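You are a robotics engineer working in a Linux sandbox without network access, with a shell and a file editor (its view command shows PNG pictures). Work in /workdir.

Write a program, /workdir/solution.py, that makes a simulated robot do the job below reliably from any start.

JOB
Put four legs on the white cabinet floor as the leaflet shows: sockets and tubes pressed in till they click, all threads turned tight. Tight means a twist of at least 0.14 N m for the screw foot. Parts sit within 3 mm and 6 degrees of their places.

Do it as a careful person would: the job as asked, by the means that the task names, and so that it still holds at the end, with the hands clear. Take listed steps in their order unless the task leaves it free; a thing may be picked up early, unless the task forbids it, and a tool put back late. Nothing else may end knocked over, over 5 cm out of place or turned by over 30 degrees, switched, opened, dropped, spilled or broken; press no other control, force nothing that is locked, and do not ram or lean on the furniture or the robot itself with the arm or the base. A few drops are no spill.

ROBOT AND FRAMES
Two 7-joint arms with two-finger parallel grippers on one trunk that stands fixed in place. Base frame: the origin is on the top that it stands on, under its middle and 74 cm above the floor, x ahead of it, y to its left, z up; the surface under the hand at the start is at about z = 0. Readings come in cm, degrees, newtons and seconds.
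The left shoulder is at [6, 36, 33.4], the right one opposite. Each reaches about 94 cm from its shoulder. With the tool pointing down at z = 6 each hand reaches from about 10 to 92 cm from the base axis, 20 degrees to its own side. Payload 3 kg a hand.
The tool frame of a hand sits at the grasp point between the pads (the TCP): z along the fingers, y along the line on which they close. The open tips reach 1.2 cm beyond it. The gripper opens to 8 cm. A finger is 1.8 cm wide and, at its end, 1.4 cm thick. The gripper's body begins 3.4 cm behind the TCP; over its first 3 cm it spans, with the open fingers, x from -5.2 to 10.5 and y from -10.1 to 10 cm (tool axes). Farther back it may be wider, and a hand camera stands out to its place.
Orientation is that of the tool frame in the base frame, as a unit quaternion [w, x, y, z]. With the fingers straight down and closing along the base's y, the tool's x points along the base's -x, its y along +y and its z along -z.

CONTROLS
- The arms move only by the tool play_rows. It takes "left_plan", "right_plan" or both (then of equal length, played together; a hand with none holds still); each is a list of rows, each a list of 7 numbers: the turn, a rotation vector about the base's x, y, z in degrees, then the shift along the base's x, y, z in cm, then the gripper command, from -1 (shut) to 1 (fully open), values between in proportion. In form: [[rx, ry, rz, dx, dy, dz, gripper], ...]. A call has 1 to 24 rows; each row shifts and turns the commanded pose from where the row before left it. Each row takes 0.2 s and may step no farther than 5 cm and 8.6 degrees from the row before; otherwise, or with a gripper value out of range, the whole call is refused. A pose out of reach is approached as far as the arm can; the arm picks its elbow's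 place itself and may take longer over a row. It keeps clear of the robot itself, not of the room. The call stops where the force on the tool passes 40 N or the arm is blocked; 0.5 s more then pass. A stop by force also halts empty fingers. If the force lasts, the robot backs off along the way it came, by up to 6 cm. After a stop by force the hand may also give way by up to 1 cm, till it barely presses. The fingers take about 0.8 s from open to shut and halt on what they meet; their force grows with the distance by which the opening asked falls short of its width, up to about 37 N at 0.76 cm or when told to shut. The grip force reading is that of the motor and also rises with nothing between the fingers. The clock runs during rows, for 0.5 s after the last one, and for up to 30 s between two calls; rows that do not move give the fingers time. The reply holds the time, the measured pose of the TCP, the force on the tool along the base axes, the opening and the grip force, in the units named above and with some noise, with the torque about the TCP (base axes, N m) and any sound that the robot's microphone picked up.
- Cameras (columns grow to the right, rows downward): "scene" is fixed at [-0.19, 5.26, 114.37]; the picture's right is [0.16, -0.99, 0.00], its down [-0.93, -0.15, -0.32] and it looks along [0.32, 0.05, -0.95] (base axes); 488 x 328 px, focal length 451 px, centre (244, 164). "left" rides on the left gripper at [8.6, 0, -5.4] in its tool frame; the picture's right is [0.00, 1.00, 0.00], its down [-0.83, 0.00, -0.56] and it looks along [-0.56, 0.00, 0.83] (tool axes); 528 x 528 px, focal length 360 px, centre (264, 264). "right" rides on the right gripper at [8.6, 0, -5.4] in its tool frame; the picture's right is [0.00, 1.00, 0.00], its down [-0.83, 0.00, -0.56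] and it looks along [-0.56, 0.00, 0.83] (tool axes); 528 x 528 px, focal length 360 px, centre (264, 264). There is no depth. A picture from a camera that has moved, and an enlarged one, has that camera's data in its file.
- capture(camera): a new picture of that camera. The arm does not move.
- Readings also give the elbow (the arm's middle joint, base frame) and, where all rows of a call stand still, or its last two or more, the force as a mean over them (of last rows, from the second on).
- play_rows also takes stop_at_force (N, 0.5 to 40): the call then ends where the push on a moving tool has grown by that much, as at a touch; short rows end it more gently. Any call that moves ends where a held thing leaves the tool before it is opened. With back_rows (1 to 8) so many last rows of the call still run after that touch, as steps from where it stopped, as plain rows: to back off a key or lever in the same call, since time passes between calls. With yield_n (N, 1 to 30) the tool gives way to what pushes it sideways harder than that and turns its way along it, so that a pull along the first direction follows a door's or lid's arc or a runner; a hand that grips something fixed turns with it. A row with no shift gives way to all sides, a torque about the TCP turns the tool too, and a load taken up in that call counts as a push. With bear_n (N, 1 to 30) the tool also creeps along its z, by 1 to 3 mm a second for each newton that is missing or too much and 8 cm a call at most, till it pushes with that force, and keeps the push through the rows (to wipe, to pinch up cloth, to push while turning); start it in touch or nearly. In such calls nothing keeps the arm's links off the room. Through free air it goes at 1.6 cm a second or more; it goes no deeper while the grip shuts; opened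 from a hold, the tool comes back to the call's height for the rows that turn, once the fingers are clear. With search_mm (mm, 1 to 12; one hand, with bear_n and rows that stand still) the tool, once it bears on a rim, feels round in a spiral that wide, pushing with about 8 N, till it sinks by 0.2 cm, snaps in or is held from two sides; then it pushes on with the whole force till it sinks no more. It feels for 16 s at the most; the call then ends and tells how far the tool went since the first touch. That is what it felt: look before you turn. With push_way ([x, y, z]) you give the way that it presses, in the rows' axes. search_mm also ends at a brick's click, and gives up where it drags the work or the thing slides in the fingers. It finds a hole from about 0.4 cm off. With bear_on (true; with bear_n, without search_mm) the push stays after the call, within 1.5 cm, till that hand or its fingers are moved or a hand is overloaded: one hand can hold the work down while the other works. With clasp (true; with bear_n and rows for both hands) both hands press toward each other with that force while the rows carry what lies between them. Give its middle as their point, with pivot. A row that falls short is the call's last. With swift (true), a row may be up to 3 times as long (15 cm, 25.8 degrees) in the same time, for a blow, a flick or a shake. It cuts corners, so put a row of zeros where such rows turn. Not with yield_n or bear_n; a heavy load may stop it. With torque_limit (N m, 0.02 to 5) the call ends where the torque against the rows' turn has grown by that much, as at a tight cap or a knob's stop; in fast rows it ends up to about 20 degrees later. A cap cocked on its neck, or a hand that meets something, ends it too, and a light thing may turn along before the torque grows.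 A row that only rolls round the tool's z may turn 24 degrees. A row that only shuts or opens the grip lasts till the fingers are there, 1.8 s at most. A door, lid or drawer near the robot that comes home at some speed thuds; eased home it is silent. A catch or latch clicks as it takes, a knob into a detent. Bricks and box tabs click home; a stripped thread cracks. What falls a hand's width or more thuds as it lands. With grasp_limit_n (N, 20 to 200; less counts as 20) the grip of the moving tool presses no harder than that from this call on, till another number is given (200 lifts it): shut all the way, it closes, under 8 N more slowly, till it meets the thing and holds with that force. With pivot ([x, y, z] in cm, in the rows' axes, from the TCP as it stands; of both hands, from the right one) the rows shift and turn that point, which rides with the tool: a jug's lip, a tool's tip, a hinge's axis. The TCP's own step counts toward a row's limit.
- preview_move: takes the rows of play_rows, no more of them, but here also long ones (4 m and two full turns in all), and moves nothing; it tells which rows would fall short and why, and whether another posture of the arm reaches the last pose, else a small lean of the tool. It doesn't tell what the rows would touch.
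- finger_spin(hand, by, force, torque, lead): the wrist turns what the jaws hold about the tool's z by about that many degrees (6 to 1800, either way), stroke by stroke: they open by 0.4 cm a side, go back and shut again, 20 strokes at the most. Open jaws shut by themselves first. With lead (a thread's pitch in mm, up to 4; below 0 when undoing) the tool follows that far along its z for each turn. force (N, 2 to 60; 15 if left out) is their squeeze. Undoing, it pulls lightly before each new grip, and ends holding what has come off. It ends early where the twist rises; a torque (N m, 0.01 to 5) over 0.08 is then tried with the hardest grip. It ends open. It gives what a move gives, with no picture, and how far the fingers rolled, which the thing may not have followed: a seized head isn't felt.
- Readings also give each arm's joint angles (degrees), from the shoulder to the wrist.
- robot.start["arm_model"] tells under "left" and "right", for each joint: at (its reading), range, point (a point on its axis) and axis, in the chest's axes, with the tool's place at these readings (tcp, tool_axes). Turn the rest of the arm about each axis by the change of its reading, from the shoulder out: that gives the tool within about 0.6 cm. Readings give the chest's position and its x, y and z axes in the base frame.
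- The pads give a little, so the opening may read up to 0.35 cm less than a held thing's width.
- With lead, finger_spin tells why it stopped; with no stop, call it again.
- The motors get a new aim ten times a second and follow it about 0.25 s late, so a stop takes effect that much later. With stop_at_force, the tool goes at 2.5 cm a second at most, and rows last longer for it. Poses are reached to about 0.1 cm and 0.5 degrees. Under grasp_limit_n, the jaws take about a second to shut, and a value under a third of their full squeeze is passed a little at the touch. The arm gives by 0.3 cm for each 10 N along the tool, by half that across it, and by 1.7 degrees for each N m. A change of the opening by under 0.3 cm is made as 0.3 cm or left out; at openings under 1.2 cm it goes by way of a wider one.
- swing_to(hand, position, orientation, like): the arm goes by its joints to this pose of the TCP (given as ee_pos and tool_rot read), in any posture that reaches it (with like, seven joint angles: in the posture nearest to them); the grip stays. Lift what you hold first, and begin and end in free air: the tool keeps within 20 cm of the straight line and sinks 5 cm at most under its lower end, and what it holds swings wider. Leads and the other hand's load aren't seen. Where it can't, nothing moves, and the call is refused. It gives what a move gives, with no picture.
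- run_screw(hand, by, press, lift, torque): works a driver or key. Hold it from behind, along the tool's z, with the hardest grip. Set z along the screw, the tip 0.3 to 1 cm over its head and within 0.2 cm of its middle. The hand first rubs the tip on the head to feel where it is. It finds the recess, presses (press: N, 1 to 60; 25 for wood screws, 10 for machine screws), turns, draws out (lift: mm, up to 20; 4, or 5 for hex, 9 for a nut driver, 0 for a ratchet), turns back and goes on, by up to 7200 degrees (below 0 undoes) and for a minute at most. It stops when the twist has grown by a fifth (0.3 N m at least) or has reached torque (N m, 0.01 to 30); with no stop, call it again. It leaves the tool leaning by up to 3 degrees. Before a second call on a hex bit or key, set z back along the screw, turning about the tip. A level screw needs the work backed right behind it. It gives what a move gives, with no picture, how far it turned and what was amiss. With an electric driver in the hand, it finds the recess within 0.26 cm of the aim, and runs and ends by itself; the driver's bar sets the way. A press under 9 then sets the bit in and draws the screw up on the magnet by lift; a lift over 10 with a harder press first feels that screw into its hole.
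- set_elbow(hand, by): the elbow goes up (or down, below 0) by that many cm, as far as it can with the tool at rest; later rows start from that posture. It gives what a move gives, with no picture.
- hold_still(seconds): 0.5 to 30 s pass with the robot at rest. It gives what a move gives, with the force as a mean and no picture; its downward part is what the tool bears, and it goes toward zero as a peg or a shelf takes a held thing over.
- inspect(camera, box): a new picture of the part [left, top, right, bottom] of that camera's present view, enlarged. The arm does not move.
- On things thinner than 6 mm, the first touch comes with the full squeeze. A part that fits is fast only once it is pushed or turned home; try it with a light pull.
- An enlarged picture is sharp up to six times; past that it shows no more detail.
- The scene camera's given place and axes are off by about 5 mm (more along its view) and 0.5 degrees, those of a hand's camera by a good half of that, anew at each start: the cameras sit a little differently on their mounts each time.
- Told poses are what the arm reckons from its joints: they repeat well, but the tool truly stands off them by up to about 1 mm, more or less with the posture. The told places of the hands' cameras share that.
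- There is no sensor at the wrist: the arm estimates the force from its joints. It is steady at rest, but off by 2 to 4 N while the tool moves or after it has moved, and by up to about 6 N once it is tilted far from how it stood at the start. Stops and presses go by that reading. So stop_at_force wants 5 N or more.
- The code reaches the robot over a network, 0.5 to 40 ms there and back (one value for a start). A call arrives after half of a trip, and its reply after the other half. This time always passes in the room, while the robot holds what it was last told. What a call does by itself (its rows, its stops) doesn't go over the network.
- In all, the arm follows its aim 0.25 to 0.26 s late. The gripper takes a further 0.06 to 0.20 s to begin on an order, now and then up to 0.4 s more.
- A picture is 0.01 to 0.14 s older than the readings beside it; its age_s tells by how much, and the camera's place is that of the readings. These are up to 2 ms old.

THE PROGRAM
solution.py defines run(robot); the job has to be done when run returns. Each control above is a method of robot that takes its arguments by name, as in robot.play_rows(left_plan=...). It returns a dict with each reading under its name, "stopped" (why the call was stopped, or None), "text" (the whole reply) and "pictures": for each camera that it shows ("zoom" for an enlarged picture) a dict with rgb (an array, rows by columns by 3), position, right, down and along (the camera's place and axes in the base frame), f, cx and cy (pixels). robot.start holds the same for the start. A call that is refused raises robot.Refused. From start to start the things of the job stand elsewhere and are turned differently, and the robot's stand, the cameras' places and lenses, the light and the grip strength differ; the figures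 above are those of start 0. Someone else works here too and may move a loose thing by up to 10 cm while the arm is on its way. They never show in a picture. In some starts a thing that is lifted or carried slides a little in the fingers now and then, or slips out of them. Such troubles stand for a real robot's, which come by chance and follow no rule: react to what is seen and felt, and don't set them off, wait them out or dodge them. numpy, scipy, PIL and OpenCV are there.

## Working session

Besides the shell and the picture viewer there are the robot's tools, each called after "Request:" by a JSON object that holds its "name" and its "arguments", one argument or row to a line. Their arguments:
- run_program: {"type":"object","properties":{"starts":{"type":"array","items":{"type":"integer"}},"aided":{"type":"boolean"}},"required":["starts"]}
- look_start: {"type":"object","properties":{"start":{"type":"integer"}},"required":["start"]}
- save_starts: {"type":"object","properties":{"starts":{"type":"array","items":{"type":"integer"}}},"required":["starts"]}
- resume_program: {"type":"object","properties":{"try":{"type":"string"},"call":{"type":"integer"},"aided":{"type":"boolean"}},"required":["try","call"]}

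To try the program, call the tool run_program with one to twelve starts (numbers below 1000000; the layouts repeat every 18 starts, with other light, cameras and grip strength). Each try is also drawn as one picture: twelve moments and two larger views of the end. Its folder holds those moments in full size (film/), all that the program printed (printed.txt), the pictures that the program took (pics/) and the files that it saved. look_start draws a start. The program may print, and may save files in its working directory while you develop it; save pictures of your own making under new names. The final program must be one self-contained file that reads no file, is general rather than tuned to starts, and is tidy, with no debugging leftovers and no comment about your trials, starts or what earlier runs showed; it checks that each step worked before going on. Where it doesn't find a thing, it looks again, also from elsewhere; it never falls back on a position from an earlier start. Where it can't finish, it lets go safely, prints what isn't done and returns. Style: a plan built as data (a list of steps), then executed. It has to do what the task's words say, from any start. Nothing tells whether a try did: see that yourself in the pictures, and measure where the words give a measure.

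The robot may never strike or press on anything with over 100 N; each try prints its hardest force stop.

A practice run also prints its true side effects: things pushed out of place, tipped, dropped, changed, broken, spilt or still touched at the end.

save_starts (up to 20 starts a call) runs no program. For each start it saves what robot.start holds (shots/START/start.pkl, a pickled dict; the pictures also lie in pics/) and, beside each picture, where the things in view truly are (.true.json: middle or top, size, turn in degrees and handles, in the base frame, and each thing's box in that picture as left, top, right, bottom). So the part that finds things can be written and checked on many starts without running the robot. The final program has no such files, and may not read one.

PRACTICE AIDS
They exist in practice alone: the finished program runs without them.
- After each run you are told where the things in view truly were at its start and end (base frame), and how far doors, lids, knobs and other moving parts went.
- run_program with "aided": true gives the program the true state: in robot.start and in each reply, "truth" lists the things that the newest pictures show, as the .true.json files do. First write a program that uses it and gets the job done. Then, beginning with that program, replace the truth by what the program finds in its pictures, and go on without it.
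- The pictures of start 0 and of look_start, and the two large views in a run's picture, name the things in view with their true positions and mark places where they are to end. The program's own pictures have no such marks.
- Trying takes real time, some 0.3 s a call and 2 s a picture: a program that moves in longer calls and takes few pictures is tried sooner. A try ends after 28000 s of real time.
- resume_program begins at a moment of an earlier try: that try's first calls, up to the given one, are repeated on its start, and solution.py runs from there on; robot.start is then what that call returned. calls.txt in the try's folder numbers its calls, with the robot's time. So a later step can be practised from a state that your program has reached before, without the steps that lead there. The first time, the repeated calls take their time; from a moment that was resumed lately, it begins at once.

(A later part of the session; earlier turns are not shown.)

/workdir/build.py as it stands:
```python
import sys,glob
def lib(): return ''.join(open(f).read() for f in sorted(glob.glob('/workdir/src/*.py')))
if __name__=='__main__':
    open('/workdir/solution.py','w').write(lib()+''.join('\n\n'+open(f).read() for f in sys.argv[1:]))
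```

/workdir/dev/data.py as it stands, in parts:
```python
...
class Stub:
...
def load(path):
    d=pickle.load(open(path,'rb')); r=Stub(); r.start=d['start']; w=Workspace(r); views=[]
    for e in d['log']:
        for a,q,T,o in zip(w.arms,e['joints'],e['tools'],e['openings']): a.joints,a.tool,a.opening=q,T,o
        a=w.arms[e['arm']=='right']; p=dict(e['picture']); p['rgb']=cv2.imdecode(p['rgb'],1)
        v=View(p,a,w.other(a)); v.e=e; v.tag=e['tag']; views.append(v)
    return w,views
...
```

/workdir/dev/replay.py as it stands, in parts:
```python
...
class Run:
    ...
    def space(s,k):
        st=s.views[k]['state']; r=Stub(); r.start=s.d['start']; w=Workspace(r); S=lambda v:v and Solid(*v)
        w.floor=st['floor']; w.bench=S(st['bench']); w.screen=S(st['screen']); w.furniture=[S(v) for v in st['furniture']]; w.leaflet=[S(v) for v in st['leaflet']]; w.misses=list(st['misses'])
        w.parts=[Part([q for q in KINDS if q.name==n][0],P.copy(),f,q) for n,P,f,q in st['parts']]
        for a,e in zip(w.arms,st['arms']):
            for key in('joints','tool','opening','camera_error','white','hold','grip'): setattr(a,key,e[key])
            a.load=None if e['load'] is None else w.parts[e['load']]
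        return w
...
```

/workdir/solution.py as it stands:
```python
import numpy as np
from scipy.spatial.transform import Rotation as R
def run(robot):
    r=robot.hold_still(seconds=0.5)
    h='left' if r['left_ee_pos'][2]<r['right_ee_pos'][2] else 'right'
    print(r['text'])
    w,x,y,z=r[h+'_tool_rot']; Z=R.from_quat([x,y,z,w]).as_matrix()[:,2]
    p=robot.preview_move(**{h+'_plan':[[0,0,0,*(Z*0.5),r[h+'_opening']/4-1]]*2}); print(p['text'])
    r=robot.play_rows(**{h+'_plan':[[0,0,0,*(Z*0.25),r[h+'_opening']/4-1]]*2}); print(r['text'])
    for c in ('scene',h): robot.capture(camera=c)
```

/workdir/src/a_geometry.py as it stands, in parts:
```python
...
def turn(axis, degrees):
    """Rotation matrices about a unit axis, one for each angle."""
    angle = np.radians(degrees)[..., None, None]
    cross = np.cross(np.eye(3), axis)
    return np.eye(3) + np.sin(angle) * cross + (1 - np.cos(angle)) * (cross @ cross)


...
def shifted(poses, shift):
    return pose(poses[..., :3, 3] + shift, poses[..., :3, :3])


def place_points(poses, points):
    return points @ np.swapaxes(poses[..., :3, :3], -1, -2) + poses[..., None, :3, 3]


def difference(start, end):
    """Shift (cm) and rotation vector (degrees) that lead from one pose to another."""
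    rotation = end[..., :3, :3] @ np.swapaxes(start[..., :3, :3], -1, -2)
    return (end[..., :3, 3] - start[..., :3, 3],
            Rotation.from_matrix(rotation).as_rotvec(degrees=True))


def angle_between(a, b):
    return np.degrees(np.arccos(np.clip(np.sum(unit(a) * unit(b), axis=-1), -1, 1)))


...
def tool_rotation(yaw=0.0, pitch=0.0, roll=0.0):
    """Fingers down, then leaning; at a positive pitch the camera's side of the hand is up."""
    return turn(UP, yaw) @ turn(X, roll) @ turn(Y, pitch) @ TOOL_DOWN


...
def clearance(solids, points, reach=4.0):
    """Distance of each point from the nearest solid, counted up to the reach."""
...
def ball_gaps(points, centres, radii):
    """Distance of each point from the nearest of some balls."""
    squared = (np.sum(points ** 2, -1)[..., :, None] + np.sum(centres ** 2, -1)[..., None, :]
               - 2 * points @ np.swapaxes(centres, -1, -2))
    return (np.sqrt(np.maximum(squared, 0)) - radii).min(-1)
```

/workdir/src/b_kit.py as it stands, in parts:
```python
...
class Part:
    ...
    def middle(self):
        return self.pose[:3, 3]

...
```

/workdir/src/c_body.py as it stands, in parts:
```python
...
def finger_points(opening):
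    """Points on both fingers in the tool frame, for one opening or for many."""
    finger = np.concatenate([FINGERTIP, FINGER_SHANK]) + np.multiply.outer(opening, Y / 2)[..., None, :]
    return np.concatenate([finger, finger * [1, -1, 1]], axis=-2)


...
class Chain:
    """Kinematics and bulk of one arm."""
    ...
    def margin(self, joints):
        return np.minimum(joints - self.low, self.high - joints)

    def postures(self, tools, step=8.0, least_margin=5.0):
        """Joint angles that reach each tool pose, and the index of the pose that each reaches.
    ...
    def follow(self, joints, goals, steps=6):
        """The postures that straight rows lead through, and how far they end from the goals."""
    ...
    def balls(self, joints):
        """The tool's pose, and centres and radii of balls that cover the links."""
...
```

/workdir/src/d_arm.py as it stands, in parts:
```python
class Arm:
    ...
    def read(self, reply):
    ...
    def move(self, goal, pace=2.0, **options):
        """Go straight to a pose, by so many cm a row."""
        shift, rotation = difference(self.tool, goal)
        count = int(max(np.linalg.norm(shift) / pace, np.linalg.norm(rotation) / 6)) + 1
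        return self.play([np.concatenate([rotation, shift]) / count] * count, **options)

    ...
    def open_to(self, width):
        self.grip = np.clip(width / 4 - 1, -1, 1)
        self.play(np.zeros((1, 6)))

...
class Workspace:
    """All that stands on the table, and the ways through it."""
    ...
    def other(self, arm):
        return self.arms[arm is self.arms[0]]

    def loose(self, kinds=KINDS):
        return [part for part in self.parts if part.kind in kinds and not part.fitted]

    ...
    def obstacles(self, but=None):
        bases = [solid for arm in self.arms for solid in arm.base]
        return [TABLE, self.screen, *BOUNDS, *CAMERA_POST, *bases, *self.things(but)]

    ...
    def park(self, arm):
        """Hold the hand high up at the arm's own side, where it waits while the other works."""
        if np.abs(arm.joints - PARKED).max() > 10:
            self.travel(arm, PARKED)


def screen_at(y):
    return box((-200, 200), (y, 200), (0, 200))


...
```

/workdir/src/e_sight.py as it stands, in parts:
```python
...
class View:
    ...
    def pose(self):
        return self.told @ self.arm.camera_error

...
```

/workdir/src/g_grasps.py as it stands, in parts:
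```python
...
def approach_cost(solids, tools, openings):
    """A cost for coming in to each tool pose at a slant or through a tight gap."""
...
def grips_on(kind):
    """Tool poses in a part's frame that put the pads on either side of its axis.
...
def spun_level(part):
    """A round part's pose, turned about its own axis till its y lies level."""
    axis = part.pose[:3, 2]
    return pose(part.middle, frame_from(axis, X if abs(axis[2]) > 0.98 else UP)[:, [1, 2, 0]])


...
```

```bash
cd /workdir && cat > dev/brk.py <<'E'
def brk(w,a,q,oq=None):
    o=w.other(a); oq=o.joints if oq is None else oq
    tool,c,r=a.chain.balls(q); hand=place_points(tool,np.concatenate([PALM,finger_points(6.0)]))
    _,oc,orad=o.chain.balls(oq); out={}
    groups={'col':Chain.COLUMN,'up':Chain.UPPER_ARM,'fore':Chain.FOREARM,'wrist':Chain.WRIST}
    mine={k:(c[s],r[s]) for k,s in groups.items()}; mine['hand']=(hand,np.zeros(len(hand)))
    for k,(p,rr) in mine.items():
        if k=='col': continue
        out[k+'-post']=(clearance(CAMERA_POST,p,20)-rr).min()
        out[k+'-obase']=(clearance(o.base,p,20)-rr).min()
        out[k+'-base']=(clearance(a.base,p,20)-rr).min()
        for k2,s in groups.items():
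            out[k+'-o'+k2]=(ball_gaps(p,oc[s],orad[s])-rr).min()
    for k,k2 in (('hand','col'),('hand','up'),('hand','fore'),('wrist','col'),('wrist','up'),('fore','col')):
        out[k+'-'+k2]=(ball_gaps(mine[k][0],*mine[k2])-mine[k][1]).min()
    return {k:round(float(v),1) for k,v in sorted(out.items(),key=lambda kv:kv[1])[:5]}
E
cat > t.py <<'E'
exec(open('dev/replay.py').read()); exec(open('dev/brk.py').read())
r=Run('024_start9'); w=r.space(34); print(brk(w,w.arms[0],np.array([34.3, 52.8, 44.5, 99.7, -24.6, 46.7, 84.7])))
for name,k in (('024_start5',47),('024_start5',76),('024_start7',49),('024_start9',34),('024_start2',53)):
    r=Run(name); e=r.views[k]; w=r.space(k); a=w.arms[e['arm']=='right']
    miss=r.space(k+1).misses[-1]
    path,m=a.chain.follow(a.joints[None],miss[None]); print(name,k); print('  ',brk(w,a,a.joints)); print('  ',brk(w,a,path[0,-1]))
print('good ones')
import glob
for name in sorted(glob.glob('runs/024_start*')):
    r=Run(name.split('/')[1])
    for k,e in enumerate(r.views):
        w=r.space(k); a=w.arms[e['arm']=='right']; b=brk(w,a,a.joints)
        b={x:y for x,y in b.items() if y<6 and x not in('up-base','wrist-up','hand-fore','fore-col')}
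        if b and min(b.values())<4.5: print(name[-6:],k,e['by'],b)
E
python t.py | cut -c1-170 | head -120
```

```text
{'hand-obase': 3.7, 'hand-ocol': 4.1, 'wrist-ocol': 5.5, 'fore-ocol': 7.6, 'up-post': 8.5}
024_start5 47
   {'wrist-ocol': 4.3, 'hand-ocol': 5.2, 'hand-obase': 5.2, 'fore-ocol': 7.8, 'hand-fore': 7.9}
   {'hand-obase': 3.3, 'hand-ocol': 4.9, 'wrist-ocol': 5.9, 'wrist-obase': 5.9, 'hand-fore': 8.2}
024_start5 76
   {'hand-obase': 4.6, 'hand-ocol': 5.6, 'wrist-ocol': 6.6, 'fore-ocol': 7.8, 'hand-fore': 8.7}
   {'hand-obase': 2.1, 'hand-ocol': 5.2, 'wrist-ocol': 5.7, 'wrist-obase': 6.0, 'fore-ocol': 6.8}
024_start7 49
   {'up-post': 6.4, 'hand-obase': 7.5, 'hand-ocol': 8.4, 'fore-ocol': 9.1, 'wrist-ocol': 9.3}
   {'hand-obase': 2.7, 'up-post': 4.5, 'hand-ocol': 5.2, 'fore-ocol': 5.4, 'wrist-ocol': 6.1}
024_start9 34
   {'hand-ocol': 5.1, 'wrist-ocol': 5.8, 'hand-obase': 6.6, 'up-post': 7.9, 'fore-ocol': 8.6}
   {'hand-obase': 2.9, 'hand-ocol': 3.7, 'wrist-ocol': 5.9, 'fore-ocol': 7.6, 'wrist-obase': 8.8}
024_start2 53
   {'hand-base': 2.2, 'wrist-col': 2.8, 'hand-col': 5.0, 'wrist-post': 6.5, 'wrist-base': 7.0}
   {'hand-base': 1.5, 'wrist-col': 2.2, 'wrist-base': 3.4, 'wrist-post': 4.6, 'fore-post': 5.0}
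good ones
start0 3 view_from {'up-post': 3.5}
start0 5 view_from {'fore-post': 4.0}
start0 8 view_from {'fore-post': 3.5}
start0 12 view_from {'fore-post': 3.2}
start0 13 view_from {'fore-post': 3.0, 'wrist-post': 5.2}
start0 15 view_from {'up-post': 3.8}
start0 27 look_closely {'up-post': 3.2}
start0 30 look_at_load {'up-post': 3.8}
start0 31 look_at_load {'up-post': 4.3}
start0 32 look_closely {'up-post': 4.1}
start0 33 look_closely {'up-post': 3.8}
start0 44 reach_for {'wrist-col': 3.9}
start0 59 look_at_load {'up-post': 4.4}
start0 74 look_at_load {'up-post': 3.9}
start0 75 look_at_load {'up-post': 3.9}
start0 76 look_at_load {'up-post': 3.4}
start0 77 look_at_load {'up-post': 3.8}
start0 79 stand_over {'up-post': 3.8}
start0 80 screw_tight {'up-post': -0.0, 'fore-post': 3.4}
start0 94 look_closely {'up-post': 4.2, 'fore-post': 5.4, 'wrist-ocol': 5.6}
start0 100 screw_tight {'fore-post': -1.4, 'up-post': 2.2}
start0 116 look_at_load {'fore-post': 3.5}
start0 117 look_at_load {'fore-post': 4.1}
start0 118 look_at_load {'fore-post': 4.0}
start0 119 look_at_load {'fore-post': 3.9}
start0 121 look_at_load {'fore-post': 3.3}
start0 122 look_at_load {'fore-post': 4.1}
start0 123 look_at_load {'fore-post': 4.2}
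start0 125 stand_over {'fore-post': 3.3}
start0 126 screw_tight {'fore-post': 3.4}
start1 8 view_from {'fore-post': 3.6}
start1 12 view_from {'fore-post': 3.3}
start1 13 view_from {'fore-post': 2.8, 'wrist-post': 5.1}
start1 15 view_from {'up-post': 3.5}
start1 17 look_closely {'fore-post': 3.4}
start1 32 view_from {'fore-post': 3.5}
start1 40 look_closely {'up-post': 3.4}
start1 41 look_closely {'up-post': 4.3, 'hand-ocol': 5.6, 'wrist-ocol': 5.6}
start1 43 look_at_load {'up-post': 3.9}
start1 44 look_at_load {'up-post': 4.1}
start1 50 look_at_load {'up-post': 4.4}
start1 51 look_at_load {'up-post': 4.1}
start1 52 look_at_load {'up-post': 4.0}
start1 53 look_at_load {'up-post': 3.8}
start1 62 view_from {'up-post': 3.8}
start1 72 look_at_load {'fore-post': 4.4}
start1 73 look_at_load {'fore-post': 3.6}
start1 76 reach_for {'up-post': 4.0}
start1 89 look_at_load {'up-post': 2.8}
start1 90 stand_over {'up-post': 4.4, 'hand-ocol': 5.1, 'wrist-ocol': 5.3}
start1 94 look_at_load {'up-post': 1.3, 'fore-post': 2.5}
start1 95 look_at_load {'up-post': 2.5, 'fore-post': 3.8}
start1 96 look_at_load {'up-post': 3.9, 'fore-post': 5.7}
start1 97 stand_over {'fore-post': 3.4}
start1 126 screw_tight {'up-post': -0.1, 'fore-post': 3.0}
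start1 146 screw_tight {'fore-post': -0.8, 'up-post': 2.3, 'hand-ocol': 5.6}
start1 158 screw_tight {'fore-post': 3.5, 'up-post': 3.6}
start1 163 look_closely {'up-post': 4.1}
start1 183 look_at_load {'fore-post': 4.4}
start1 186 stand_over {'fore-post': 3.0}
start1 187 screw_tight {'fore-post': 2.9}
start1 198 stand_over {'fore-post': 3.1}
start1 199 screw_tight {'fore-post': 3.1}
start2 6 view_from {'wrist-post': 2.1, 'fore-post': 5.7}
start2 12 view_from {'fore-post': 4.3, 'wrist-post': 5.4}
start2 13 view_from {'fore-post': 4.3}
start2 14 view_from {'fore-post': 3.2, 'wrist-post': 3.5, 'wrist-col': 5.8}
start2 37 look_closely {'up-post': 3.8}
start2 52 look_closely {'wrist-post': 3.8, 'hand-post': 3.9}
start2 53 reach_for {'hand-base': 2.2, 'wrist-col': 2.8, 'hand-col': 5.0}
start2 54 view_from {'up-post': 3.1, 'fore-post': 4.7}
start2 64 look_closely {'wrist-post': 3.1, 'hand-post': 4.0}
start2 76 look_closely {'wrist-post': 3.8, 'hand-post': 3.9}
start2 77 reach_for {'hand-base': 2.2, 'wrist-col': 2.8, 'hand-col': 4.9}
start3 13 view_from {'fore-post': 3.8}
start3 15 view_from {'up-post': 3.5}
start3 19 reach_for {'up-post': 3.9}
start3 27 look_closely {'up-post': 3.3}
start3 30 look_at_load {'up-post': 3.8}
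start3 31 look_at_load {'up-post': 4.3}
start3 36 look_at_load {'fore-post': 3.2, 'up-post': 4.7}
start3 55 look_at_load {'fore-post': 1.0, 'wrist-post': 1.0, 'wrist-ocol': 5.3}
start3 56 look_at_load {'fore-post': 1.0, 'wrist-post': 1.2}
start3 82 screw_tight {'up-post': 0.1, 'fore-post': 4.0}
start3 87 view_from {'fore-post': 3.6}
start3 102 screw_tight {'fore-post': -1.0, 'up-post': 2.5, 'hand-ocol': 5.4}
start3 107 view_from {'fore-post': 3.3}
start3 114 screw_tight {'fore-post': 3.7, 'up-post': 3.8}
start3 118 look_at_load {'fore-post': 3.6}
start3 119 look_at_load {'fore-post': 4.0}
start3 120 look_at_load {'fore-post': 4.1}
start3 121 look_at_load {'fore-post': 4.0}
start3 123 stand_over {'fore-post': 4.3}
start3 124 screw_tight {'fore-post': 3.6}
start5 6 view_from {'fore-post': 3.9, 'wrist-post': 4.6}
start5 13 view_from {'fore-post': 2.9}
start5 19 reach_for {'up-post': 4.0}
start5 25 look_at_load {'up-post': 3.9}
start5 32 look_closely {'up-post': 3.4}
start5 46 look_closely {'up-post': 3.5}
start5 47 reach_for {'wrist-ocol': 4.3, 'hand-ocol': 5.2, 'hand-obase': 5.2}
start5 52 view_from {'fore-post': 3.5}
start5 59 look_closely {'up-post': 3.1}
```

```bash
cd /workdir && cat > dev/x1.py <<'E'
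import pickle
def run(robot):
    w=Workspace(robot); rng=np.random.default_rng(1); out=[]
    w.screen=screen_at(70); w.furniture=[box((12,100),(-90,90),(0,28))]
    for a in w.arms: a.move(shifted(a.tool,max(0,42-a.tool[2,3])*UP),pace=4.5)
    for a in w.arms: w.park(a)
    a=w.arms[1]; a.open_to(6)
    while len(out)<900:
        mode=len(out)%3
        c=[(6,-36),(6,36),(0,0)][mode]; ang=rng.uniform(-np.pi,np.pi) if mode==0 else rng.uniform(-np.pi/2,np.pi/2); r=rng.uniform(9,24)
        p=np.array([c[0]+r*np.cos(ang),c[1]+r*np.sin(ang),rng.uniform(2,12)])
        T=pose(p,tool_rotation(rng.uniform(0,360),rng.uniform(-45,45),rng.uniform(-10,10)))
        q,_=a.chain.postures(T[None],step=4.0,least_margin=1.0)
        if not len(q) or place_points(T,PALM)[:,2].min()<0.5: continue
        hand=place_points(T,np.concatenate([PALM,finger_points(6.0)]))
        g=clearance(a.base+w.arms[0].base+CAMERA_POST,hand,10).min()
        if g<0.5 or g>7: continue
        s,rv=difference(a.tool,T)
        try: t=robot.preview_move(right_plan=[[*map(float,rv),*map(float,s),0.5]])['text']
        except robot.Refused as e: t='REFUSED '+str(e)
        out.append((T,t))
    for T,t in out[:6]: print(t)
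    print(robot.preview_move(right_plan=[[0,0,0,0,0,-3,0.5]])['text'])
    pickle.dump((out,{k:v for k,v in robot.start.items() if k!='pictures'}),open('prev.pkl','wb'))
E
python build.py dev/x1.py
```

```text
(no output)
```

Request:
{"name": "run_program", "arguments": {
  "starts": [2],
  "aided": true
}}

```text
start 2: the program ran to its end; ended at 43 s after 906 calls; force stops 0; side effects: none; picture: runs/026_start2/film.png
truly, at the start (base frame, cm): leg socket middle [23.0, 26.5, 3.8], turned -90.0 degrees; leg socket middle [25.6, 44.5, 3.6], turned -88.0 degrees; leg socket middle [24.9, -44.0, 2.0], turned -74.0 degrees; leg socket middle [26.3, -30.7, 3.8], turned 33.0 degrees; leg tube middle [34.9, 30.7, 3.2], turned -144.0 degrees; leg tube middle [16.7, 49.4, 1.7], turned 49.0 degrees; leg tube middle [2.1, -22.6, 1.7], turned -162.0 degrees; leg tube middle [37.8, -30.7, 3.2], turned 157.0 degrees; screw foot middle [41.7, 26.5, 3.8], turned -90.0 degrees; screw foot middle [46.0, 34.0, 3.8], turned -25.0 degrees; screw foot middle [41.7, -22.5, 3.8], turned -90.0 degrees; screw foot middle [49.4, -40.1, 1.9], turned 55.0 degrees; leg leaflet middle [60.7, 0.2, 13.3], turned -92.0 degrees; cabinet floor middle [28.7, 2.0, 2.4], turned -90.0 degrees; leg kit board middle [30.5, 2.0, 1.8], turned -90.0 degrees
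truly, at the end (base frame, cm): leg socket middle [23.0, 26.5, 3.8], turned -90.0 degrees; leg socket middle [25.6, 44.5, 3.6], turned -88.0 degrees; leg socket middle [24.9, -44.0, 2.0], turned -74.0 degrees; leg socket middle [26.3, -30.7, 3.8], turned 33.0 degrees; leg tube middle [34.9, 30.7, 3.2], turned -144.0 degrees; leg tube middle [16.7, 49.4, 1.7], turned 49.0 degrees; leg tube middle [2.1, -22.6, 1.7], turned -162.0 degrees; leg tube middle [37.8, -30.7, 3.2], turned 157.0 degrees; screw foot middle [41.7, 26.5, 3.8], turned -90.0 degrees; screw foot middle [46.0, 34.0, 3.8], turned -25.0 degrees; screw foot middle [41.7, -22.5, 3.8], turned -90.0 degrees; screw foot middle [49.4, -40.1, 1.9], turned 55.0 degrees
right hand would fall short: row 1 (row 1: the arm would meet the robot's body; short by 25.4 cm and 9.0 degrees; another posture of the arm reaches the last pose)
right hand would fall short: row 1 (row 1: the arm would meet the robot's body; short by 1.7 cm and 2.0 degrees; no clear posture reaches the last pose from here; it does with the tool turned by [17.0, 25.0, -3.0] degrees about the base axes)
every row is in reach
right hand would fall short: row 1 (row 1: joint 2, 4 at its end (1 is at the shoulder); short by 22.3 cm and 57.0 degrees; no clear posture reaches the last pose from here; it does with the tool turned by [-11.0, 10.0, -1.0] degrees about the base axes)
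right hand would fall short: row 1 (row 1: the arm would meet the robot's body; short by 20.5 cm and 18.0 degrees; no clear posture reaches the last pose from here; it does with the tool turned by [-5.0, 26.0, -14.0] degrees about the base axes)
right hand would fall short: row 1 (row 1: the arm would meet the robot's body; short by 21.2 cm and 21.0 degrees; another posture of the arm reaches the last pose)
every row is in reach
```

```bash
cd /workdir && cat > t.py <<'E'
exec(open('dev/replay.py').read()); import re,collections
out,start=pickle.load(open('runs/026_start2/prev.pkl','rb')); r=Stub(); r.start=start; w=Workspace(r); a=w.arms[1]; o=w.arms[0]
print(collections.Counter(re.sub(r'[-\d.]+','#',t)[:200] for _,t in out).most_common(12))
_,oc,orad=o.chain.balls(PARKED)
rows=[]
for T,t in out:
    q,_=a.chain.postures(T[None],step=2.0,least_margin=1.0)
    tool,c,rad=a.chain.balls(q); hand=place_points(T,np.concatenate([PALM,finger_points(6.0)]))
    W,F,U,C=Chain.WRIST,Chain.FOREARM,Chain.UPPER_ARM,Chain.COLUMN
    n=len(q); one=np.ones(n)
    f=dict(hb=one*clearance(a.base,hand,12).min(),hob=one*clearance(o.base,hand,12).min(),hp=one*clearance(CAMERA_POST,hand,12).min(),
       hoc=one*ball_gaps(hand,oc,orad).min(), hc=ball_gaps(hand[None],c[:,:8],rad[:8]).min(1), hu=ball_gaps(hand[None],c[:,8:26],rad[8:26]).min(1),
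       wc=(ball_gaps(c[:,W],c[:,:17],rad[:17])-rad[W]).min(1), wb=(clearance(a.base,c[:,17:],16)-rad[17:]).min(1),
       lp=(clearance(CAMERA_POST,c[:,8:],16)-rad[8:]).min(1), lo=np.minimum((ball_gaps(c[:,8:],oc,orad)-rad[8:]).min(1),(clearance(o.base,c[:,8:],16)-rad[8:]).min(1)), m=a.chain.margin(q).min(1))
    ok='every row' in t or 'another posture' in t
    rows.append((ok,np.stack(list(f.values()),1)))
keys=list(f); pickle.dump((keys,rows),open('/tmp/rows.pkl','wb'))
E
python t.py; cat > t2.py <<'E'
import pickle,numpy as np
keys,rows=pickle.load(open('/tmp/rows.pkl','rb'))
ok=np.array([r[0] for r in rows]); F=np.concatenate([r[1] for r in rows]); idx=np.concatenate([[i]*len(r[1]) for i,r in enumerate(rows)])
def pred(m):
    p=np.zeros(len(rows),bool); p[idx[(F>m).all(1)]]=True; return p
def cost(m): p=pred(m); return 3*(p&~ok).sum()+(~p&ok).sum()
m=np.array([2,3.5,3,3,2,2,2,2,2,3,3.]); 
for it in range(4):
    for i in range(len(m)):
        vs=np.arange(-2,7,0.2); cs=[]
        for v in vs: mm=m.copy(); mm[i]=v; cs.append(cost(mm))
        cs=np.array(cs); good=vs[cs<=cs.min()+1]; m[i]=vs[np.argmin(cs)] if it<3 else m[i]
        if it==3: print(keys[i],m[i].round(1),good.min().round(1),good.max().round(1))
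p=pred(m); print(ok.sum(),(p&~ok).sum(),(~p&ok).sum())
E
python t2.py
```

```text
[('every row is in reach', 211), ("right hand would fall short: row # (row #: the arm would meet the robot's body; short by # cm and # degrees; another posture of the arm reaches the last pose)", 188), ('right hand would fall short: row # (row #: joint #, # at its end (# is at the shoulder); short by # cm and # degrees; another posture of the arm reaches the last pose)', 141), ("right hand would fall short: row # (row #: the arm would meet the robot's body; short by # cm and # degrees; no clear posture reaches the last pose from here; it does with the tool turned by [#, #, #]", 140), ('right hand would fall short: row # (row #: joint #, # at its end (# is at the shoulder); short by # cm and # degrees; no clear posture reaches the last pose from here; it does with the tool turned by ', 65), ('right hand would fall short: row # (row #: the arm would meet the other arm; short by # cm and # degrees; no clear posture reaches the last pose from here; it does with the tool turned by [#, #, #] de', 55), ('right hand would fall short: row # (row #: joint # at its end (# is at the shoulder); short by # cm and # degrees; another posture of the arm reaches the last pose)', 26), ("right hand would fall short: row # (row #: the arm would meet the robot's body; short by # cm and # degrees; no clear posture reaches the last pose from here)", 25), ('right hand would fall short: row # (row #: the arm would meet the other arm; short by # cm and # degrees; no clear posture reaches the last pose from here)', 19), ('right hand would fall short: row # (row #: the arm would meet the other arm; short by # cm and # degrees; another posture of the arm reaches the last pose)', 11), ('right hand would fall short: row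 # (row #: joint #, # at its end (# is at the shoulder); short by # cm and # degrees; no clear posture reaches the last pose from here)', 9), ('right hand would fall short: row # (row #: joint # at its end (# is at the shoulder); short by # cm and # degrees; no clear posture reaches the last pose from here; it does with the tool turned by [#,', 5)]
hb 1.0 0.6 0.6
hob 3.0 3.0 3.0
hp -2.0 -2.0 0.4
hoc -2.0 -2.0 2.6
hc 5.4 5.4 5.4
hu -2.0 -2.0 5.2
wc 0.8 0.8 1.2
wb 4.0 4.0 4.2
lp -1.8 -1.8 -1.6
lo 1.2 1.0 1.6
m 1.2 1.2 1.2
579 11 98
```

```bash
cd /workdir && cat > t2.py <<'E'
import pickle,numpy as np
np.set_printoptions(suppress=True,precision=1,linewidth=200)
keys,rows=pickle.load(open('/tmp/rows.pkl','rb'))
ok=np.array([r[0] for r in rows]); B=np.array([r[1].max(0) for r in rows]); mode=np.arange(len(rows))%3
for i,k in enumerate(keys):
    e=np.arange(-2,8.1,1.0); print(k,'min ok',np.sort(B[ok,i])[:4],' '.join('%d/%d'%((ok&s).sum(),s.sum()) for s in [(B[:,i]>=a)&(B[:,i]<a+1) for a in e]))
m=np.array([2.0,4,2,4,3,2,2,3,1,3,3.]); 
p=np.array([(r[1]>m).all(1).any() for r in rows]); print((p&~ok).sum(),(~p&ok).sum(),p.sum())
for r,a,b,md in zip(rows,p,ok,mode):
    if a and not b: F=r[1]; print(md,F[np.argmax((F-m).min(1))],len(F),(F>m).all(1).sum())
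print(keys)
E
python t2.py | head -70
```

```text
hb min ok [0.6 0.7 0.8 0.8] 0/0 0/0 6/33 22/61 27/58 39/49 47/56 45/51 35/38 8/9 14/14
hob min ok [1.8 1.8 2.  2.2] 0/0 0/0 0/34 2/66 18/66 37/54 43/52 35/41 27/33 9/14 8/13
hp min ok [0.5 0.5 0.5 0.6] 0/0 0/0 27/29 52/54 51/61 48/57 39/48 36/43 40/52 7/23 12/27
hoc min ok [1.3 1.5 1.6 1.7] 0/5 0/6 0/17 4/26 4/52 13/49 31/52 49/57 30/40 23/30 17/23
hc min ok [0.9 2.2 2.3 2.3] 0/3 0/1 1/7 0/14 6/35 6/29 18/36 36/53 48/54 35/39 34/35
hu min ok [6.9 7.2 7.3 7.3] 0/0 0/0 0/0 0/0 0/0 0/0 0/0 0/0 1/3 5/13 10/27
wc min ok [0.1 0.3 0.7 1.3] 0/8 0/16 3/10 4/13 4/14 19/30 15/38 24/33 33/46 29/33 18/20
wb min ok [3.1 3.2 3.4 3.7] 0/0 0/0 0/0 0/4 0/6 6/20 10/25 18/41 18/38 25/42 36/55
lp min ok [-4.6 -4.4 -3.9 -3.3] 14/17 19/26 20/28 28/37 31/42 35/44 32/41 32/53 31/42 31/44 26/38
lo min ok [-5.3 -0.5 -0.4 -0.3] 0/19 4/21 5/23 11/26 21/34 22/37 22/38 20/31 21/32 15/21 30/38
m min ok [1.4 2.  2.1 2.2] 0/0 0/0 0/0 1/12 13/20 9/17 17/24 14/30 23/38 18/28 17/26
23 261 341
0 [ 2.5 12.  12.  65.5  3.5  8.9  2.8  4.5  9.7  9.7  5. ] 124 119
0 [ 2.5 12.  12.  55.7  3.6  9.2  9.1  8.4  9.7  9.7  3.9] 86 75
0 [ 3.3 12.  11.8 37.3  4.2 11.  11.3  9.8  6.9  9.7  6.2] 58 45
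2 [ 4.2 12.   8.4 34.3  5.   9.   4.   8.7  9.7  9.7  4.9] 82 20
0 [ 3.2 12.  12.  37.7  4.   8.4  4.7  6.   9.7  9.7 11. ] 93 80
0 [ 2.4 12.  12.  68.2  3.  10.9  3.7  5.5  9.7  9.7  8.2] 102 31
0 [ 2.4 12.  10.8 40.3  4.4 10.6  2.5  3.5  9.7  9.7  7.1] 71 23
0 [ 3.4 12.  12.  36.8  4.3 10.1  5.9  8.1  9.7  9.7 10.5] 90 78
0 [ 3.  12.  12.  57.8  4.2  9.7  3.   7.7  9.7  9.7  9.4] 93 69
0 [ 2.7 12.  12.  44.1  4.   9.   4.3  3.4  9.7  9.7  9.2] 136 126
0 [ 2.6 12.  12.  53.2  4.9  8.2  6.7  6.   2.3  9.7  3.9] 71 14
0 [ 2.  12.  12.  68.   4.3  8.8  9.3  8.6  9.7  9.7  4. ] 114 89
1 [12.   5.2 12.   6.9 35.4  5.4 21.7  9.8  3.3  7.   6. ] 253 20
0 [ 2.7 12.  12.  51.7  5.1 10.2  3.8  6.5  3.5  9.7  4.2] 78 72
0 [ 3.3 12.  12.  40.3  6.8  9.   2.8  7.8  9.7  9.7  4. ] 82 6
0 [ 2.9 12.  12.  49.2  5.3  8.2  7.4  6.6  9.7  9.7  4.1] 53 41
0 [ 4.5 12.  12.  56.7  5.9  9.   4.   3.8  9.7  9.7  4.7] 148 62
0 [ 2.4 12.   9.5 42.7  3.3 11.2  4.   9.8  3.9  9.7  3.5] 84 42
0 [ 2.4 12.  12.  65.6  3.1 11.3  2.2  5.8  9.7  9.7  9.1] 80 9
2 [ 3.1 12.   8.2 38.6  5.1  8.7  4.2  5.3  5.1  9.7  4.5] 98 83
0 [ 2.9 12.   2.6 33.7  3.9 10.5  2.6  4.7  2.5  9.7  9.7] 98 10
2 [ 2.2 12.  11.  41.7  5.1 11.   3.3  6.7  3.7  9.7  4.1] 66 2
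0 [ 2.2 12.  10.6 37.4  4.6  8.6  5.8  5.1  1.4  9.7  3.3] 50 43
['hb', 'hob', 'hp', 'hoc', 'hc', 'hu', 'wc', 'wb', 'lp', 'lo', 'm']
```

```bash
cd /workdir && cat > t.py <<'E'
exec(open('dev/replay.py').read()); exec(open('dev/brk.py').read())
import glob
for name in sorted(glob.glob('runs/024_start[0137]')):
    r=Run(name.split('/')[1])
    for k,e in enumerate(r.views):
        if e['by']=='screw_tight':
            w=r.space(k); i=e['arm']=='right'; a=w.arms[i]; q0=r.space(k-1).arms[i].joints
            tool,c,rad=a.chain.balls(a.joints); g=clearance(CAMERA_POST,c,20)-rad; j=np.argmin(g)
            print(name[-6:],k,a.name,a.tool[:2,3].round(),q0.round(),a.joints.round(),g[j].round(1),c[j].round())
E
python t.py; grep -h "REFUSED\|OFF" runs/024_start[37]/log.txt | sed 's/  */ /g' | awk '{k=$3$4$5$6$7$8$9} k!=p{print} {p=k}' | head -20
```

```text
start0 70 left [41.  0.] [ 30.   2.  15. 136.  -1.  42.   1.] [  -5.    5.   51.  136.   -6.   42. -134.] 10.2 [25. 14. 55.]
start0 80 right [41. 23.] [ 39.  34.  24.  91. -16.  58.  -1.] [ 64.  32.  -6.  92.   4.  56. 119.] -0.0 [ 12. -12.  55.]
start0 92 right [41. 23.] [ 35.  36.  30.  90. -20.  59.  -0.] [ 34.  36.  30.  92. -20.  58.  -9.] 5.2 [ 19. -16.  57.]
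start0 100 right [26. 23.] [ 26.  32.  51. 107. -30.  56.  -1.] [ 64.  22.   7. 109.  -3.  49. 113.] -1.4 [17. -9. 62.]
start0 112 right [26. 24.] [ 27.  31.  50. 107. -29.  56.   0.] [ 29.  31.  48. 106. -29.  56.  -8.] 5.7 [ 17. -19.  60.]
start0 126 left [26.  1.] [ 40. -14.  21. 153.   8.  40.  -0.] [  37.  -13.   24.  153.    9.   39. -130.] 3.4 [12. 13. 54.]
start1 105 right [41.  1.] [ 23.   4.  23. 134.  -2.  43.  -0.] [ 37.   4.   9. 135.  -1.  41.  99.] 9.0 [ 24. -13.  55.]
start1 117 right [41.  0.] [ 27.   3.  19. 134.  -2.  42.   1.] [ 39.   4.   7. 135.  -1.  42.  92.] 9.0 [ 24. -13.  55.]
start1 126 right [41. 24.] [ 35.  36.  30.  90. -20.  59.  -0.] [ 66.  32.  -8.  91.   4.  57. 117.] -0.1 [ 12. -12.  55.]
start1 138 right [41. 24.] [ 35.  36.  30.  90. -20.  59.  -0.] [ 35.  36.  30.  90. -20.  59. -10.] 5.1 [ 19. -16.  56.]
start1 146 right [26. 23.] [ 27.  31.  50. 107. -29.  56.  -1.] [ 62.  22.  10. 109.  -5.  50.  95.] -0.8 [17. -9. 62.]
start1 158 right [26. 23.] [ 27.  31.  50. 107. -29.  55.  -1.] [ 42.  25.  32. 108. -17.  51.  67.] 3.5 [ 21. -11.  62.]
start1 187 right [26.  0.] [ 43. -12.  19. 151.   6.  40.  -0.] [ 34. -12.  28. 152.   9.  39.  88.] 2.9 [ 12. -13.  54.]
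start1 199 right [26.  0.] [ 46. -12.  15. 151.   5.  40.  -1.] [ 42. -11.  19. 151.   5.  40. -75.] 3.1 [ 12. -13.  54.]
start3 74 left [41.  0.] [ 59.   2. -14. 136.   1.  43.  -0.] [   1.    4.   44.  136.   -5.   41. -127.] 9.9 [25. 14. 55.]
start3 82 right [41. 23.] [ 35.  36.  30.  91. -20.  59.  -0.] [ 62.  32.  -3.  92.   2.  56. 117.] 0.1 [ 13. -12.  56.]
start3 94 right [41. 23.] [ 35.  36.  30.  91. -20.  59.  -0.] [ 35.  36.  30.  91. -20.  58.  -7.] 5.0 [ 19. -16.  56.]
start3 102 right [26. 23.] [ 28.  30.  49. 107. -28.  55.  -0.] [ 62.  21.  10. 110.  -5.  49.  97.] -1.0 [ 17. -10.  63.]
start3 114 right [26. 23.] [ 26.  32.  51. 107. -29.  56.  -0.] [ 41.  25.  33. 108. -18.  51.  67.] 3.7 [ 21. -11.  62.]
start3 124 left [26.  0.] [ 60. -13.   0. 153.  -0.  40.  -0.] [  39.  -13.   23.  153.    7.   39. -125.] 3.6 [12. 14. 53.]
start7 93 left [ 41. -20.] [ 36.  28.  24. 101. -13.  54.  -0.] [  19.   35.   45.   99.  -28.   58. -123.] 9.5 [22. 20. 58.]
start7 101 right [41.  3.] [ 34.   7.  14. 130.  -2.  44.  -0.] [ 41.   7.   7. 131.   0.  42.  98.] 8.5 [ 23. -17.  61.]
start7 113 right [41.  3.] [ 30.   7.  19. 130.  -3.  44.   0.] [ 47.   7.   1. 130.   0.  43.  92.] 8.1 [ 23. -17.  61.]
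start7 121 right [26.  4.] [-32.  56.  98. 141. -62.  68.  -1.] [ 20.  -8.  43. 146.   9.  40.  81.] 0.9 [ 12. -12.  56.]
start7 133 right [26.  4.] [-34.  47.  98. 142. -55.  62.  -1.] [-38.  31. 100. 144. -41.  50.  51.] 11.0 [ 21. -13.  48.]
start7 141 left [ 26. -19.] [ 27.  21.  45. 117. -20.  49.  -1.] [  16.   29.   58.  116.  -31.   52. -126.] 8.5 [23.  4. 53.]
 499.9 REFUSED [ 47. 67. 51. 103. -72. 144. -1.] [ 49. 58. 48. 106. -68. 138. 2.]
 499.9 REFUSED [ 48. 63. 49. 104. -70. 141. -0.] [ 49. 58. 48. 106. -68. 138. 2.]
 196.9 REFUSED [ 70. 49. -94. 161. 47. 73. -42.] [ 57. 25. -118. 168. 55. 105. -42.]
 196.9 REFUSED [ 63. 36. -107. 165. 52. 91. -42.] [ 57. 25. -118. 168. 55. 105. -42.]
 196.9 REFUSED [ 62. 34. -109. 166. 53. 95. -42.] [ 57. 25. -118. 168. 55. 105. -42.]
 392.7 REFUSED [ 15. -37. -21. 159. -56. 108. 36.] [-44. 45. 97. 152. -52. 98. 9.]
 595.6 REFUSED [ 31. 31. 40. 100. 4. 48. -127.] [ -3. 41. 65. 131. 117. 30. 5.]
```

View /workdir/runs/024_start0/film.png

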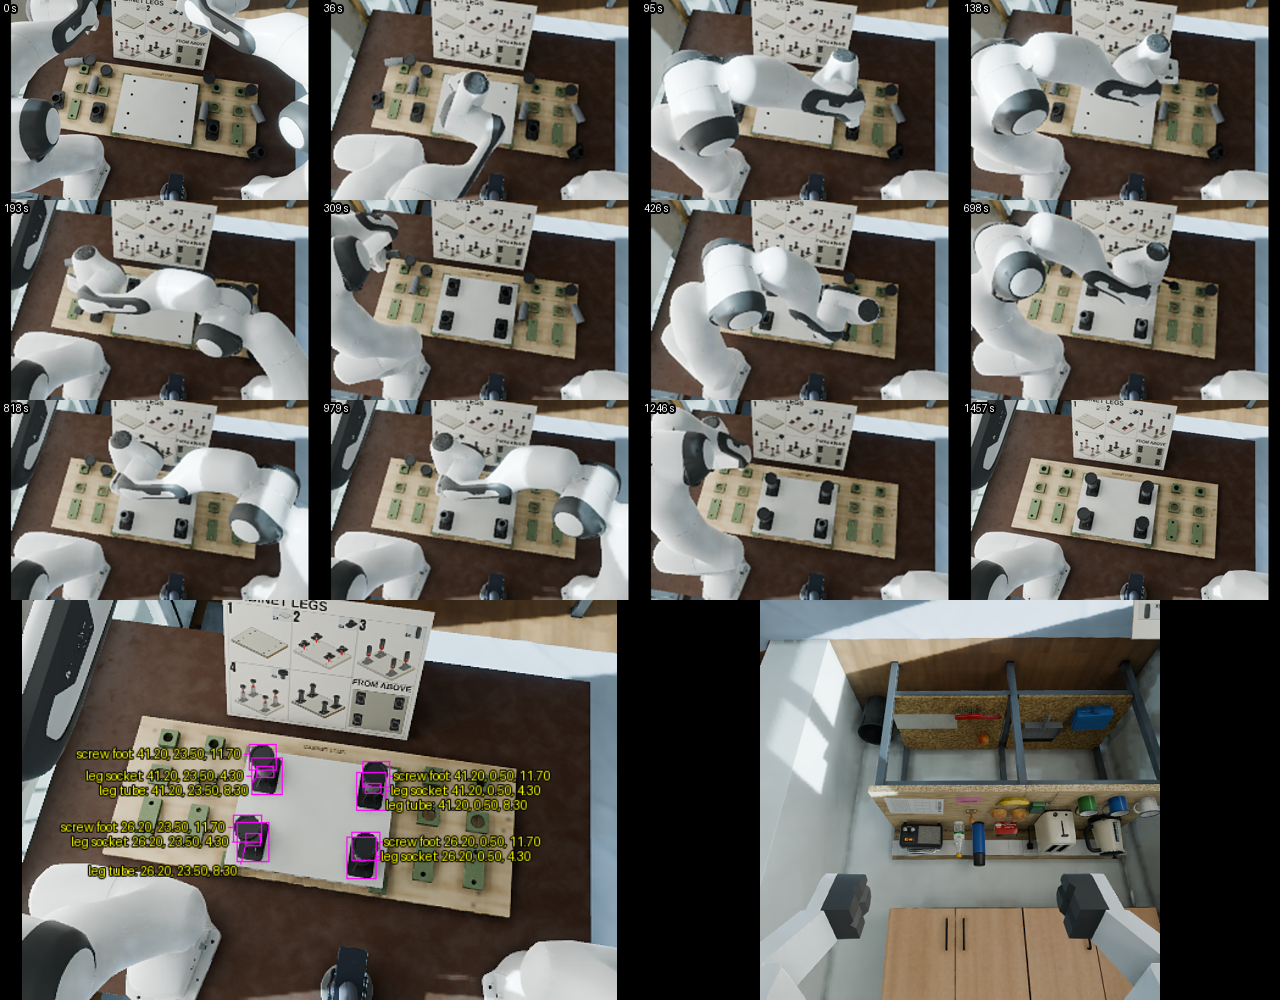

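```bash
cd /workdir && cat > t.py <<'E'
exec(open('dev/replay.py').read()); exec(open('dev/brk.py').read())
r=Run('024_start2'); w=r.space(53); part=min(w.loose([TUBE]),key=lambda p:p.middle[0]); print(part.pose.round(2)); print(w.arms[1].chain.low,w.arms[1].chain.high)
part.pose=spun_level(part)
grips, holds, widths, costs, rows = grips_on(TUBE)
W,F,U,C=Chain.WRIST,Chain.FOREARM,Chain.UPPER_ARM,Chain.COLUMN
for a in w.arms:
    o=w.other(a); _,oc,orad=o.chain.balls(PARKED); res=[]
    for skew in (0,-20,20,-40,40):
        tools=part.pose@grips; tools[:,:3,:3]=turn(UP,skew)@tools[:,:3,:3]
        op=np.minimum((widths+1.8*abs(np.sin(np.radians(skew))))/np.cos(np.radians(skew))+1,8)
        c=np.where(tools[:,2,2]<-0.2,0,np.inf); i=np.flatnonzero(np.isfinite(c)); c[i]=approach_cost(w.obstacles(),tools[i],op[i])
        for i in np.flatnonzero(np.isfinite(c)):
            T=tools[i]; q,_=a.chain.postures(T[None],step=4.0,least_margin=4.0)
            if not len(q): continue
            hand=place_points(T,np.concatenate([PALM,finger_points(op[i])])); _,cc,rad=a.chain.balls(q); one=np.ones(len(q))
            f=np.stack([one*clearance(a.base,hand,12).min(),one*clearance(o.base,hand,12).min(),ball_gaps(hand[None],cc[:,:26],rad[:26]).min(1),(ball_gaps(cc[:,W],cc[:,:17],rad[:17])-rad[W]).min(1),(clearance(w.obstacles(),cc[:,8:],16)-rad[8:]).min(1),(ball_gaps(cc[:,8:],oc,orad)-rad[8:]).min(1)],1)
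            ex=(f-[2.5,4.2,4,3,1.5,3]).min(1); j=np.argmax(ex); G=grips[i]
            res.append((ex[j],skew,widths[i],costs[i],c[i],angle_between(T[:3,2],-UP),T[:3,2],f[j],q[j]))
    res.sort(key=lambda r:-r[0]); print(a.name,len(res))
    for x in res[:12]: print(*[np.round(v,1) for v in x[:-1]],x[-1].round())
E
python t.py
```

```text
[[  0.     0.95  -0.31   2.03]
 [ -0.01   0.31   0.95 -22.62]
 [  1.    -0.     0.01   1.72]
 [  0.     0.     0.     1.  ]]
[-164.  -99. -164.    6. -164.  -33. -209.] [164.  99. 164. 174. 164. 179. 119.]
left 376
0.3 -40 3.4 5.4 2.3 32.8 [-0.4 -0.4 -0.8] [12.   4.5 11.6 23.8  1.9 11. ] [  12.   85.   64.  125. -104.   33.   32.]
-0.2 -40 3.4 1.9 2.3 29.5 [-0.2 -0.5 -0.9] [12.   4.2 11.7 26.7  1.3 11.9] [  31.   59.   51.  123. -117.   20.   60.]
-0.3 -40 3.4 0.4 2.7 29.5 [-0.2 -0.5 -0.9] [12.   3.9 11.6 25.   1.3 11.8] [  20.   75.   61.  125. -119.   35.   48.]
-0.4 -40 3.4 5.4 1.9 29.5 [-0.2 -0.5 -0.9] [12.   4.5 11.7 26.4  1.1 11.9] [  31.   58.   51.  124. -117.   20.   60.]
-0.6 0 3.4 5.2 0.8 20.7 [-0.2 -0.3 -0.9] [12.   4.3 10.5 26.6  0.9  7. ] [-136.  -48. -141.  123.  -83.   13.   80.]
-0.6 -20 3.4 5.4 1.2 32.8 [-0.2 -0.5 -0.8] [12.   3.6 11.1 24.   1.2 12.7] [  14.   82.   64.  127. -122.   36. -112.]
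-0.6 -40 3.4 5.4 1.9 29.5 [-0.2 -0.5 -0.9] [12.   3.6 12.3 23.6  1.1 11.9] [  15.   81.   65.  128. -120.   41. -136.]
-0.6 0 3.4 1.7 1.6 20.7 [-0.2 -0.3 -0.9] [12.   4.  10.5 26.6  0.9  7. ] [-134.  -47. -143.  122.  -82.   11.   80.]
-0.7 -20 3.4 5.0 0.8 20.7 [-0.3 -0.2 -0.9] [12.   3.5 11.4 26.   1.2  4.7] [ 20.  78.  65. 120. -92.  42.  48.]
-0.7 -40 3.4 5.2 2.4 32.8 [-0.4 -0.4 -0.8] [12.   3.5 11.4 24.3  1.9 10.1] [   9.   94.   68.  124. -106.   42.   28.]
-0.7 -40 3.4 5.2 1.9 29.5 [-0.2 -0.5 -0.9] [12.   3.5 11.3 24.1  1.  11. ] [  14.   86.   67.  126. -120.   45.   40.]
-0.8 -40 3.4 1.9 2.3 29.5 [-0.2 -0.5 -0.9] [12.   3.4 12.3 23.9  1.  11.9] [  15.   81.   65.  127. -120.   41. -136.]
right 358
1.4 0 3.4 5.4 0.7 15.0 [-0.2 -0.1 -1. ] [ 3.9 12.   6.7  4.5  4.5 34.4] [  39.   23.   23.  167. -131.   -2.  -96.]
1.1 0 3.4 1.9 0.9 15.0 [-0.2 -0.1 -1. ] [ 3.6 12.   6.8  4.5  4.5 34.4] [  38.   25.   24.  167. -131.   -1.  -96.]
1.1 -20 3.4 5.4 0.6 0.5 [ 0.  0. -1.] [ 3.6 12.   6.5  4.4  2.6 30.9] [140.  13. -11. 169. 137.   3.  84.]
1.0 0 3.4 5.2 2.9 32.8 [ 0.4 -0.4 -0.8] [ 3.7 12.   9.   5.3  2.5 31.9] [  25.  -35.  118.  170.   52.   44. -200.]
0.9 -40 3.4 5.4 1.0 0.5 [ 0.  0. -1.] [ 3.4 12.   5.4  4.4  2.6 30.9] [140.  13. -11. 169. 137.   3. 104.]
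0.9 0 3.4 1.7 2.7 32.8 [ 0.4 -0.4 -0.8] [ 3.4 12.   8.7  5.7  2.7 32.1] [-153.   40.  -62.  169.   58.   48. -204.]
0.8 -40 3.4 5.2 1.4 20.7 [-0.3 -0.1 -0.9] [ 3.4 12.   6.4  4.3  2.3 33.9] [  50.   25.    8.  166. -124.  -10.  -68.]
0.8 -20 3.4 1.9 0.7 0.5 [ 0.  0. -1.] [ 3.3 12.   6.6  4.3  2.6 30.9] [142.  15. -13. 169. 138.   4.  84.]
0.7 -20 3.4 5.4 0.6 15.0 [ 0.3 -0.  -1. ] [ 3.2 12.   7.3  7.7  2.5 33.3] [150.  23. -12. 161. 148. -10.  84.]
0.7 -40 3.4 1.9 1.1 0.5 [ 0.  0. -1.] [ 3.2 12.   5.4  4.4  2.6 30.9] [142.  15. -13. 168. 138.   4. 104.]
0.6 0 3.4 5.4 0.6 0.5 [-0.  0. -1.] [ 3.1 12.   6.7  4.4  2.6 30.8] [140.  13. -11. 169. 137.   3.  64.]
0.6 -20 3.4 1.9 1.5 15.0 [ 0.3 -0.  -1. ] [ 3.1 12.   7.4  7.3  2.3 29.5] [ 160.   26.  -43.  160. -150.   -9.    0.]
```

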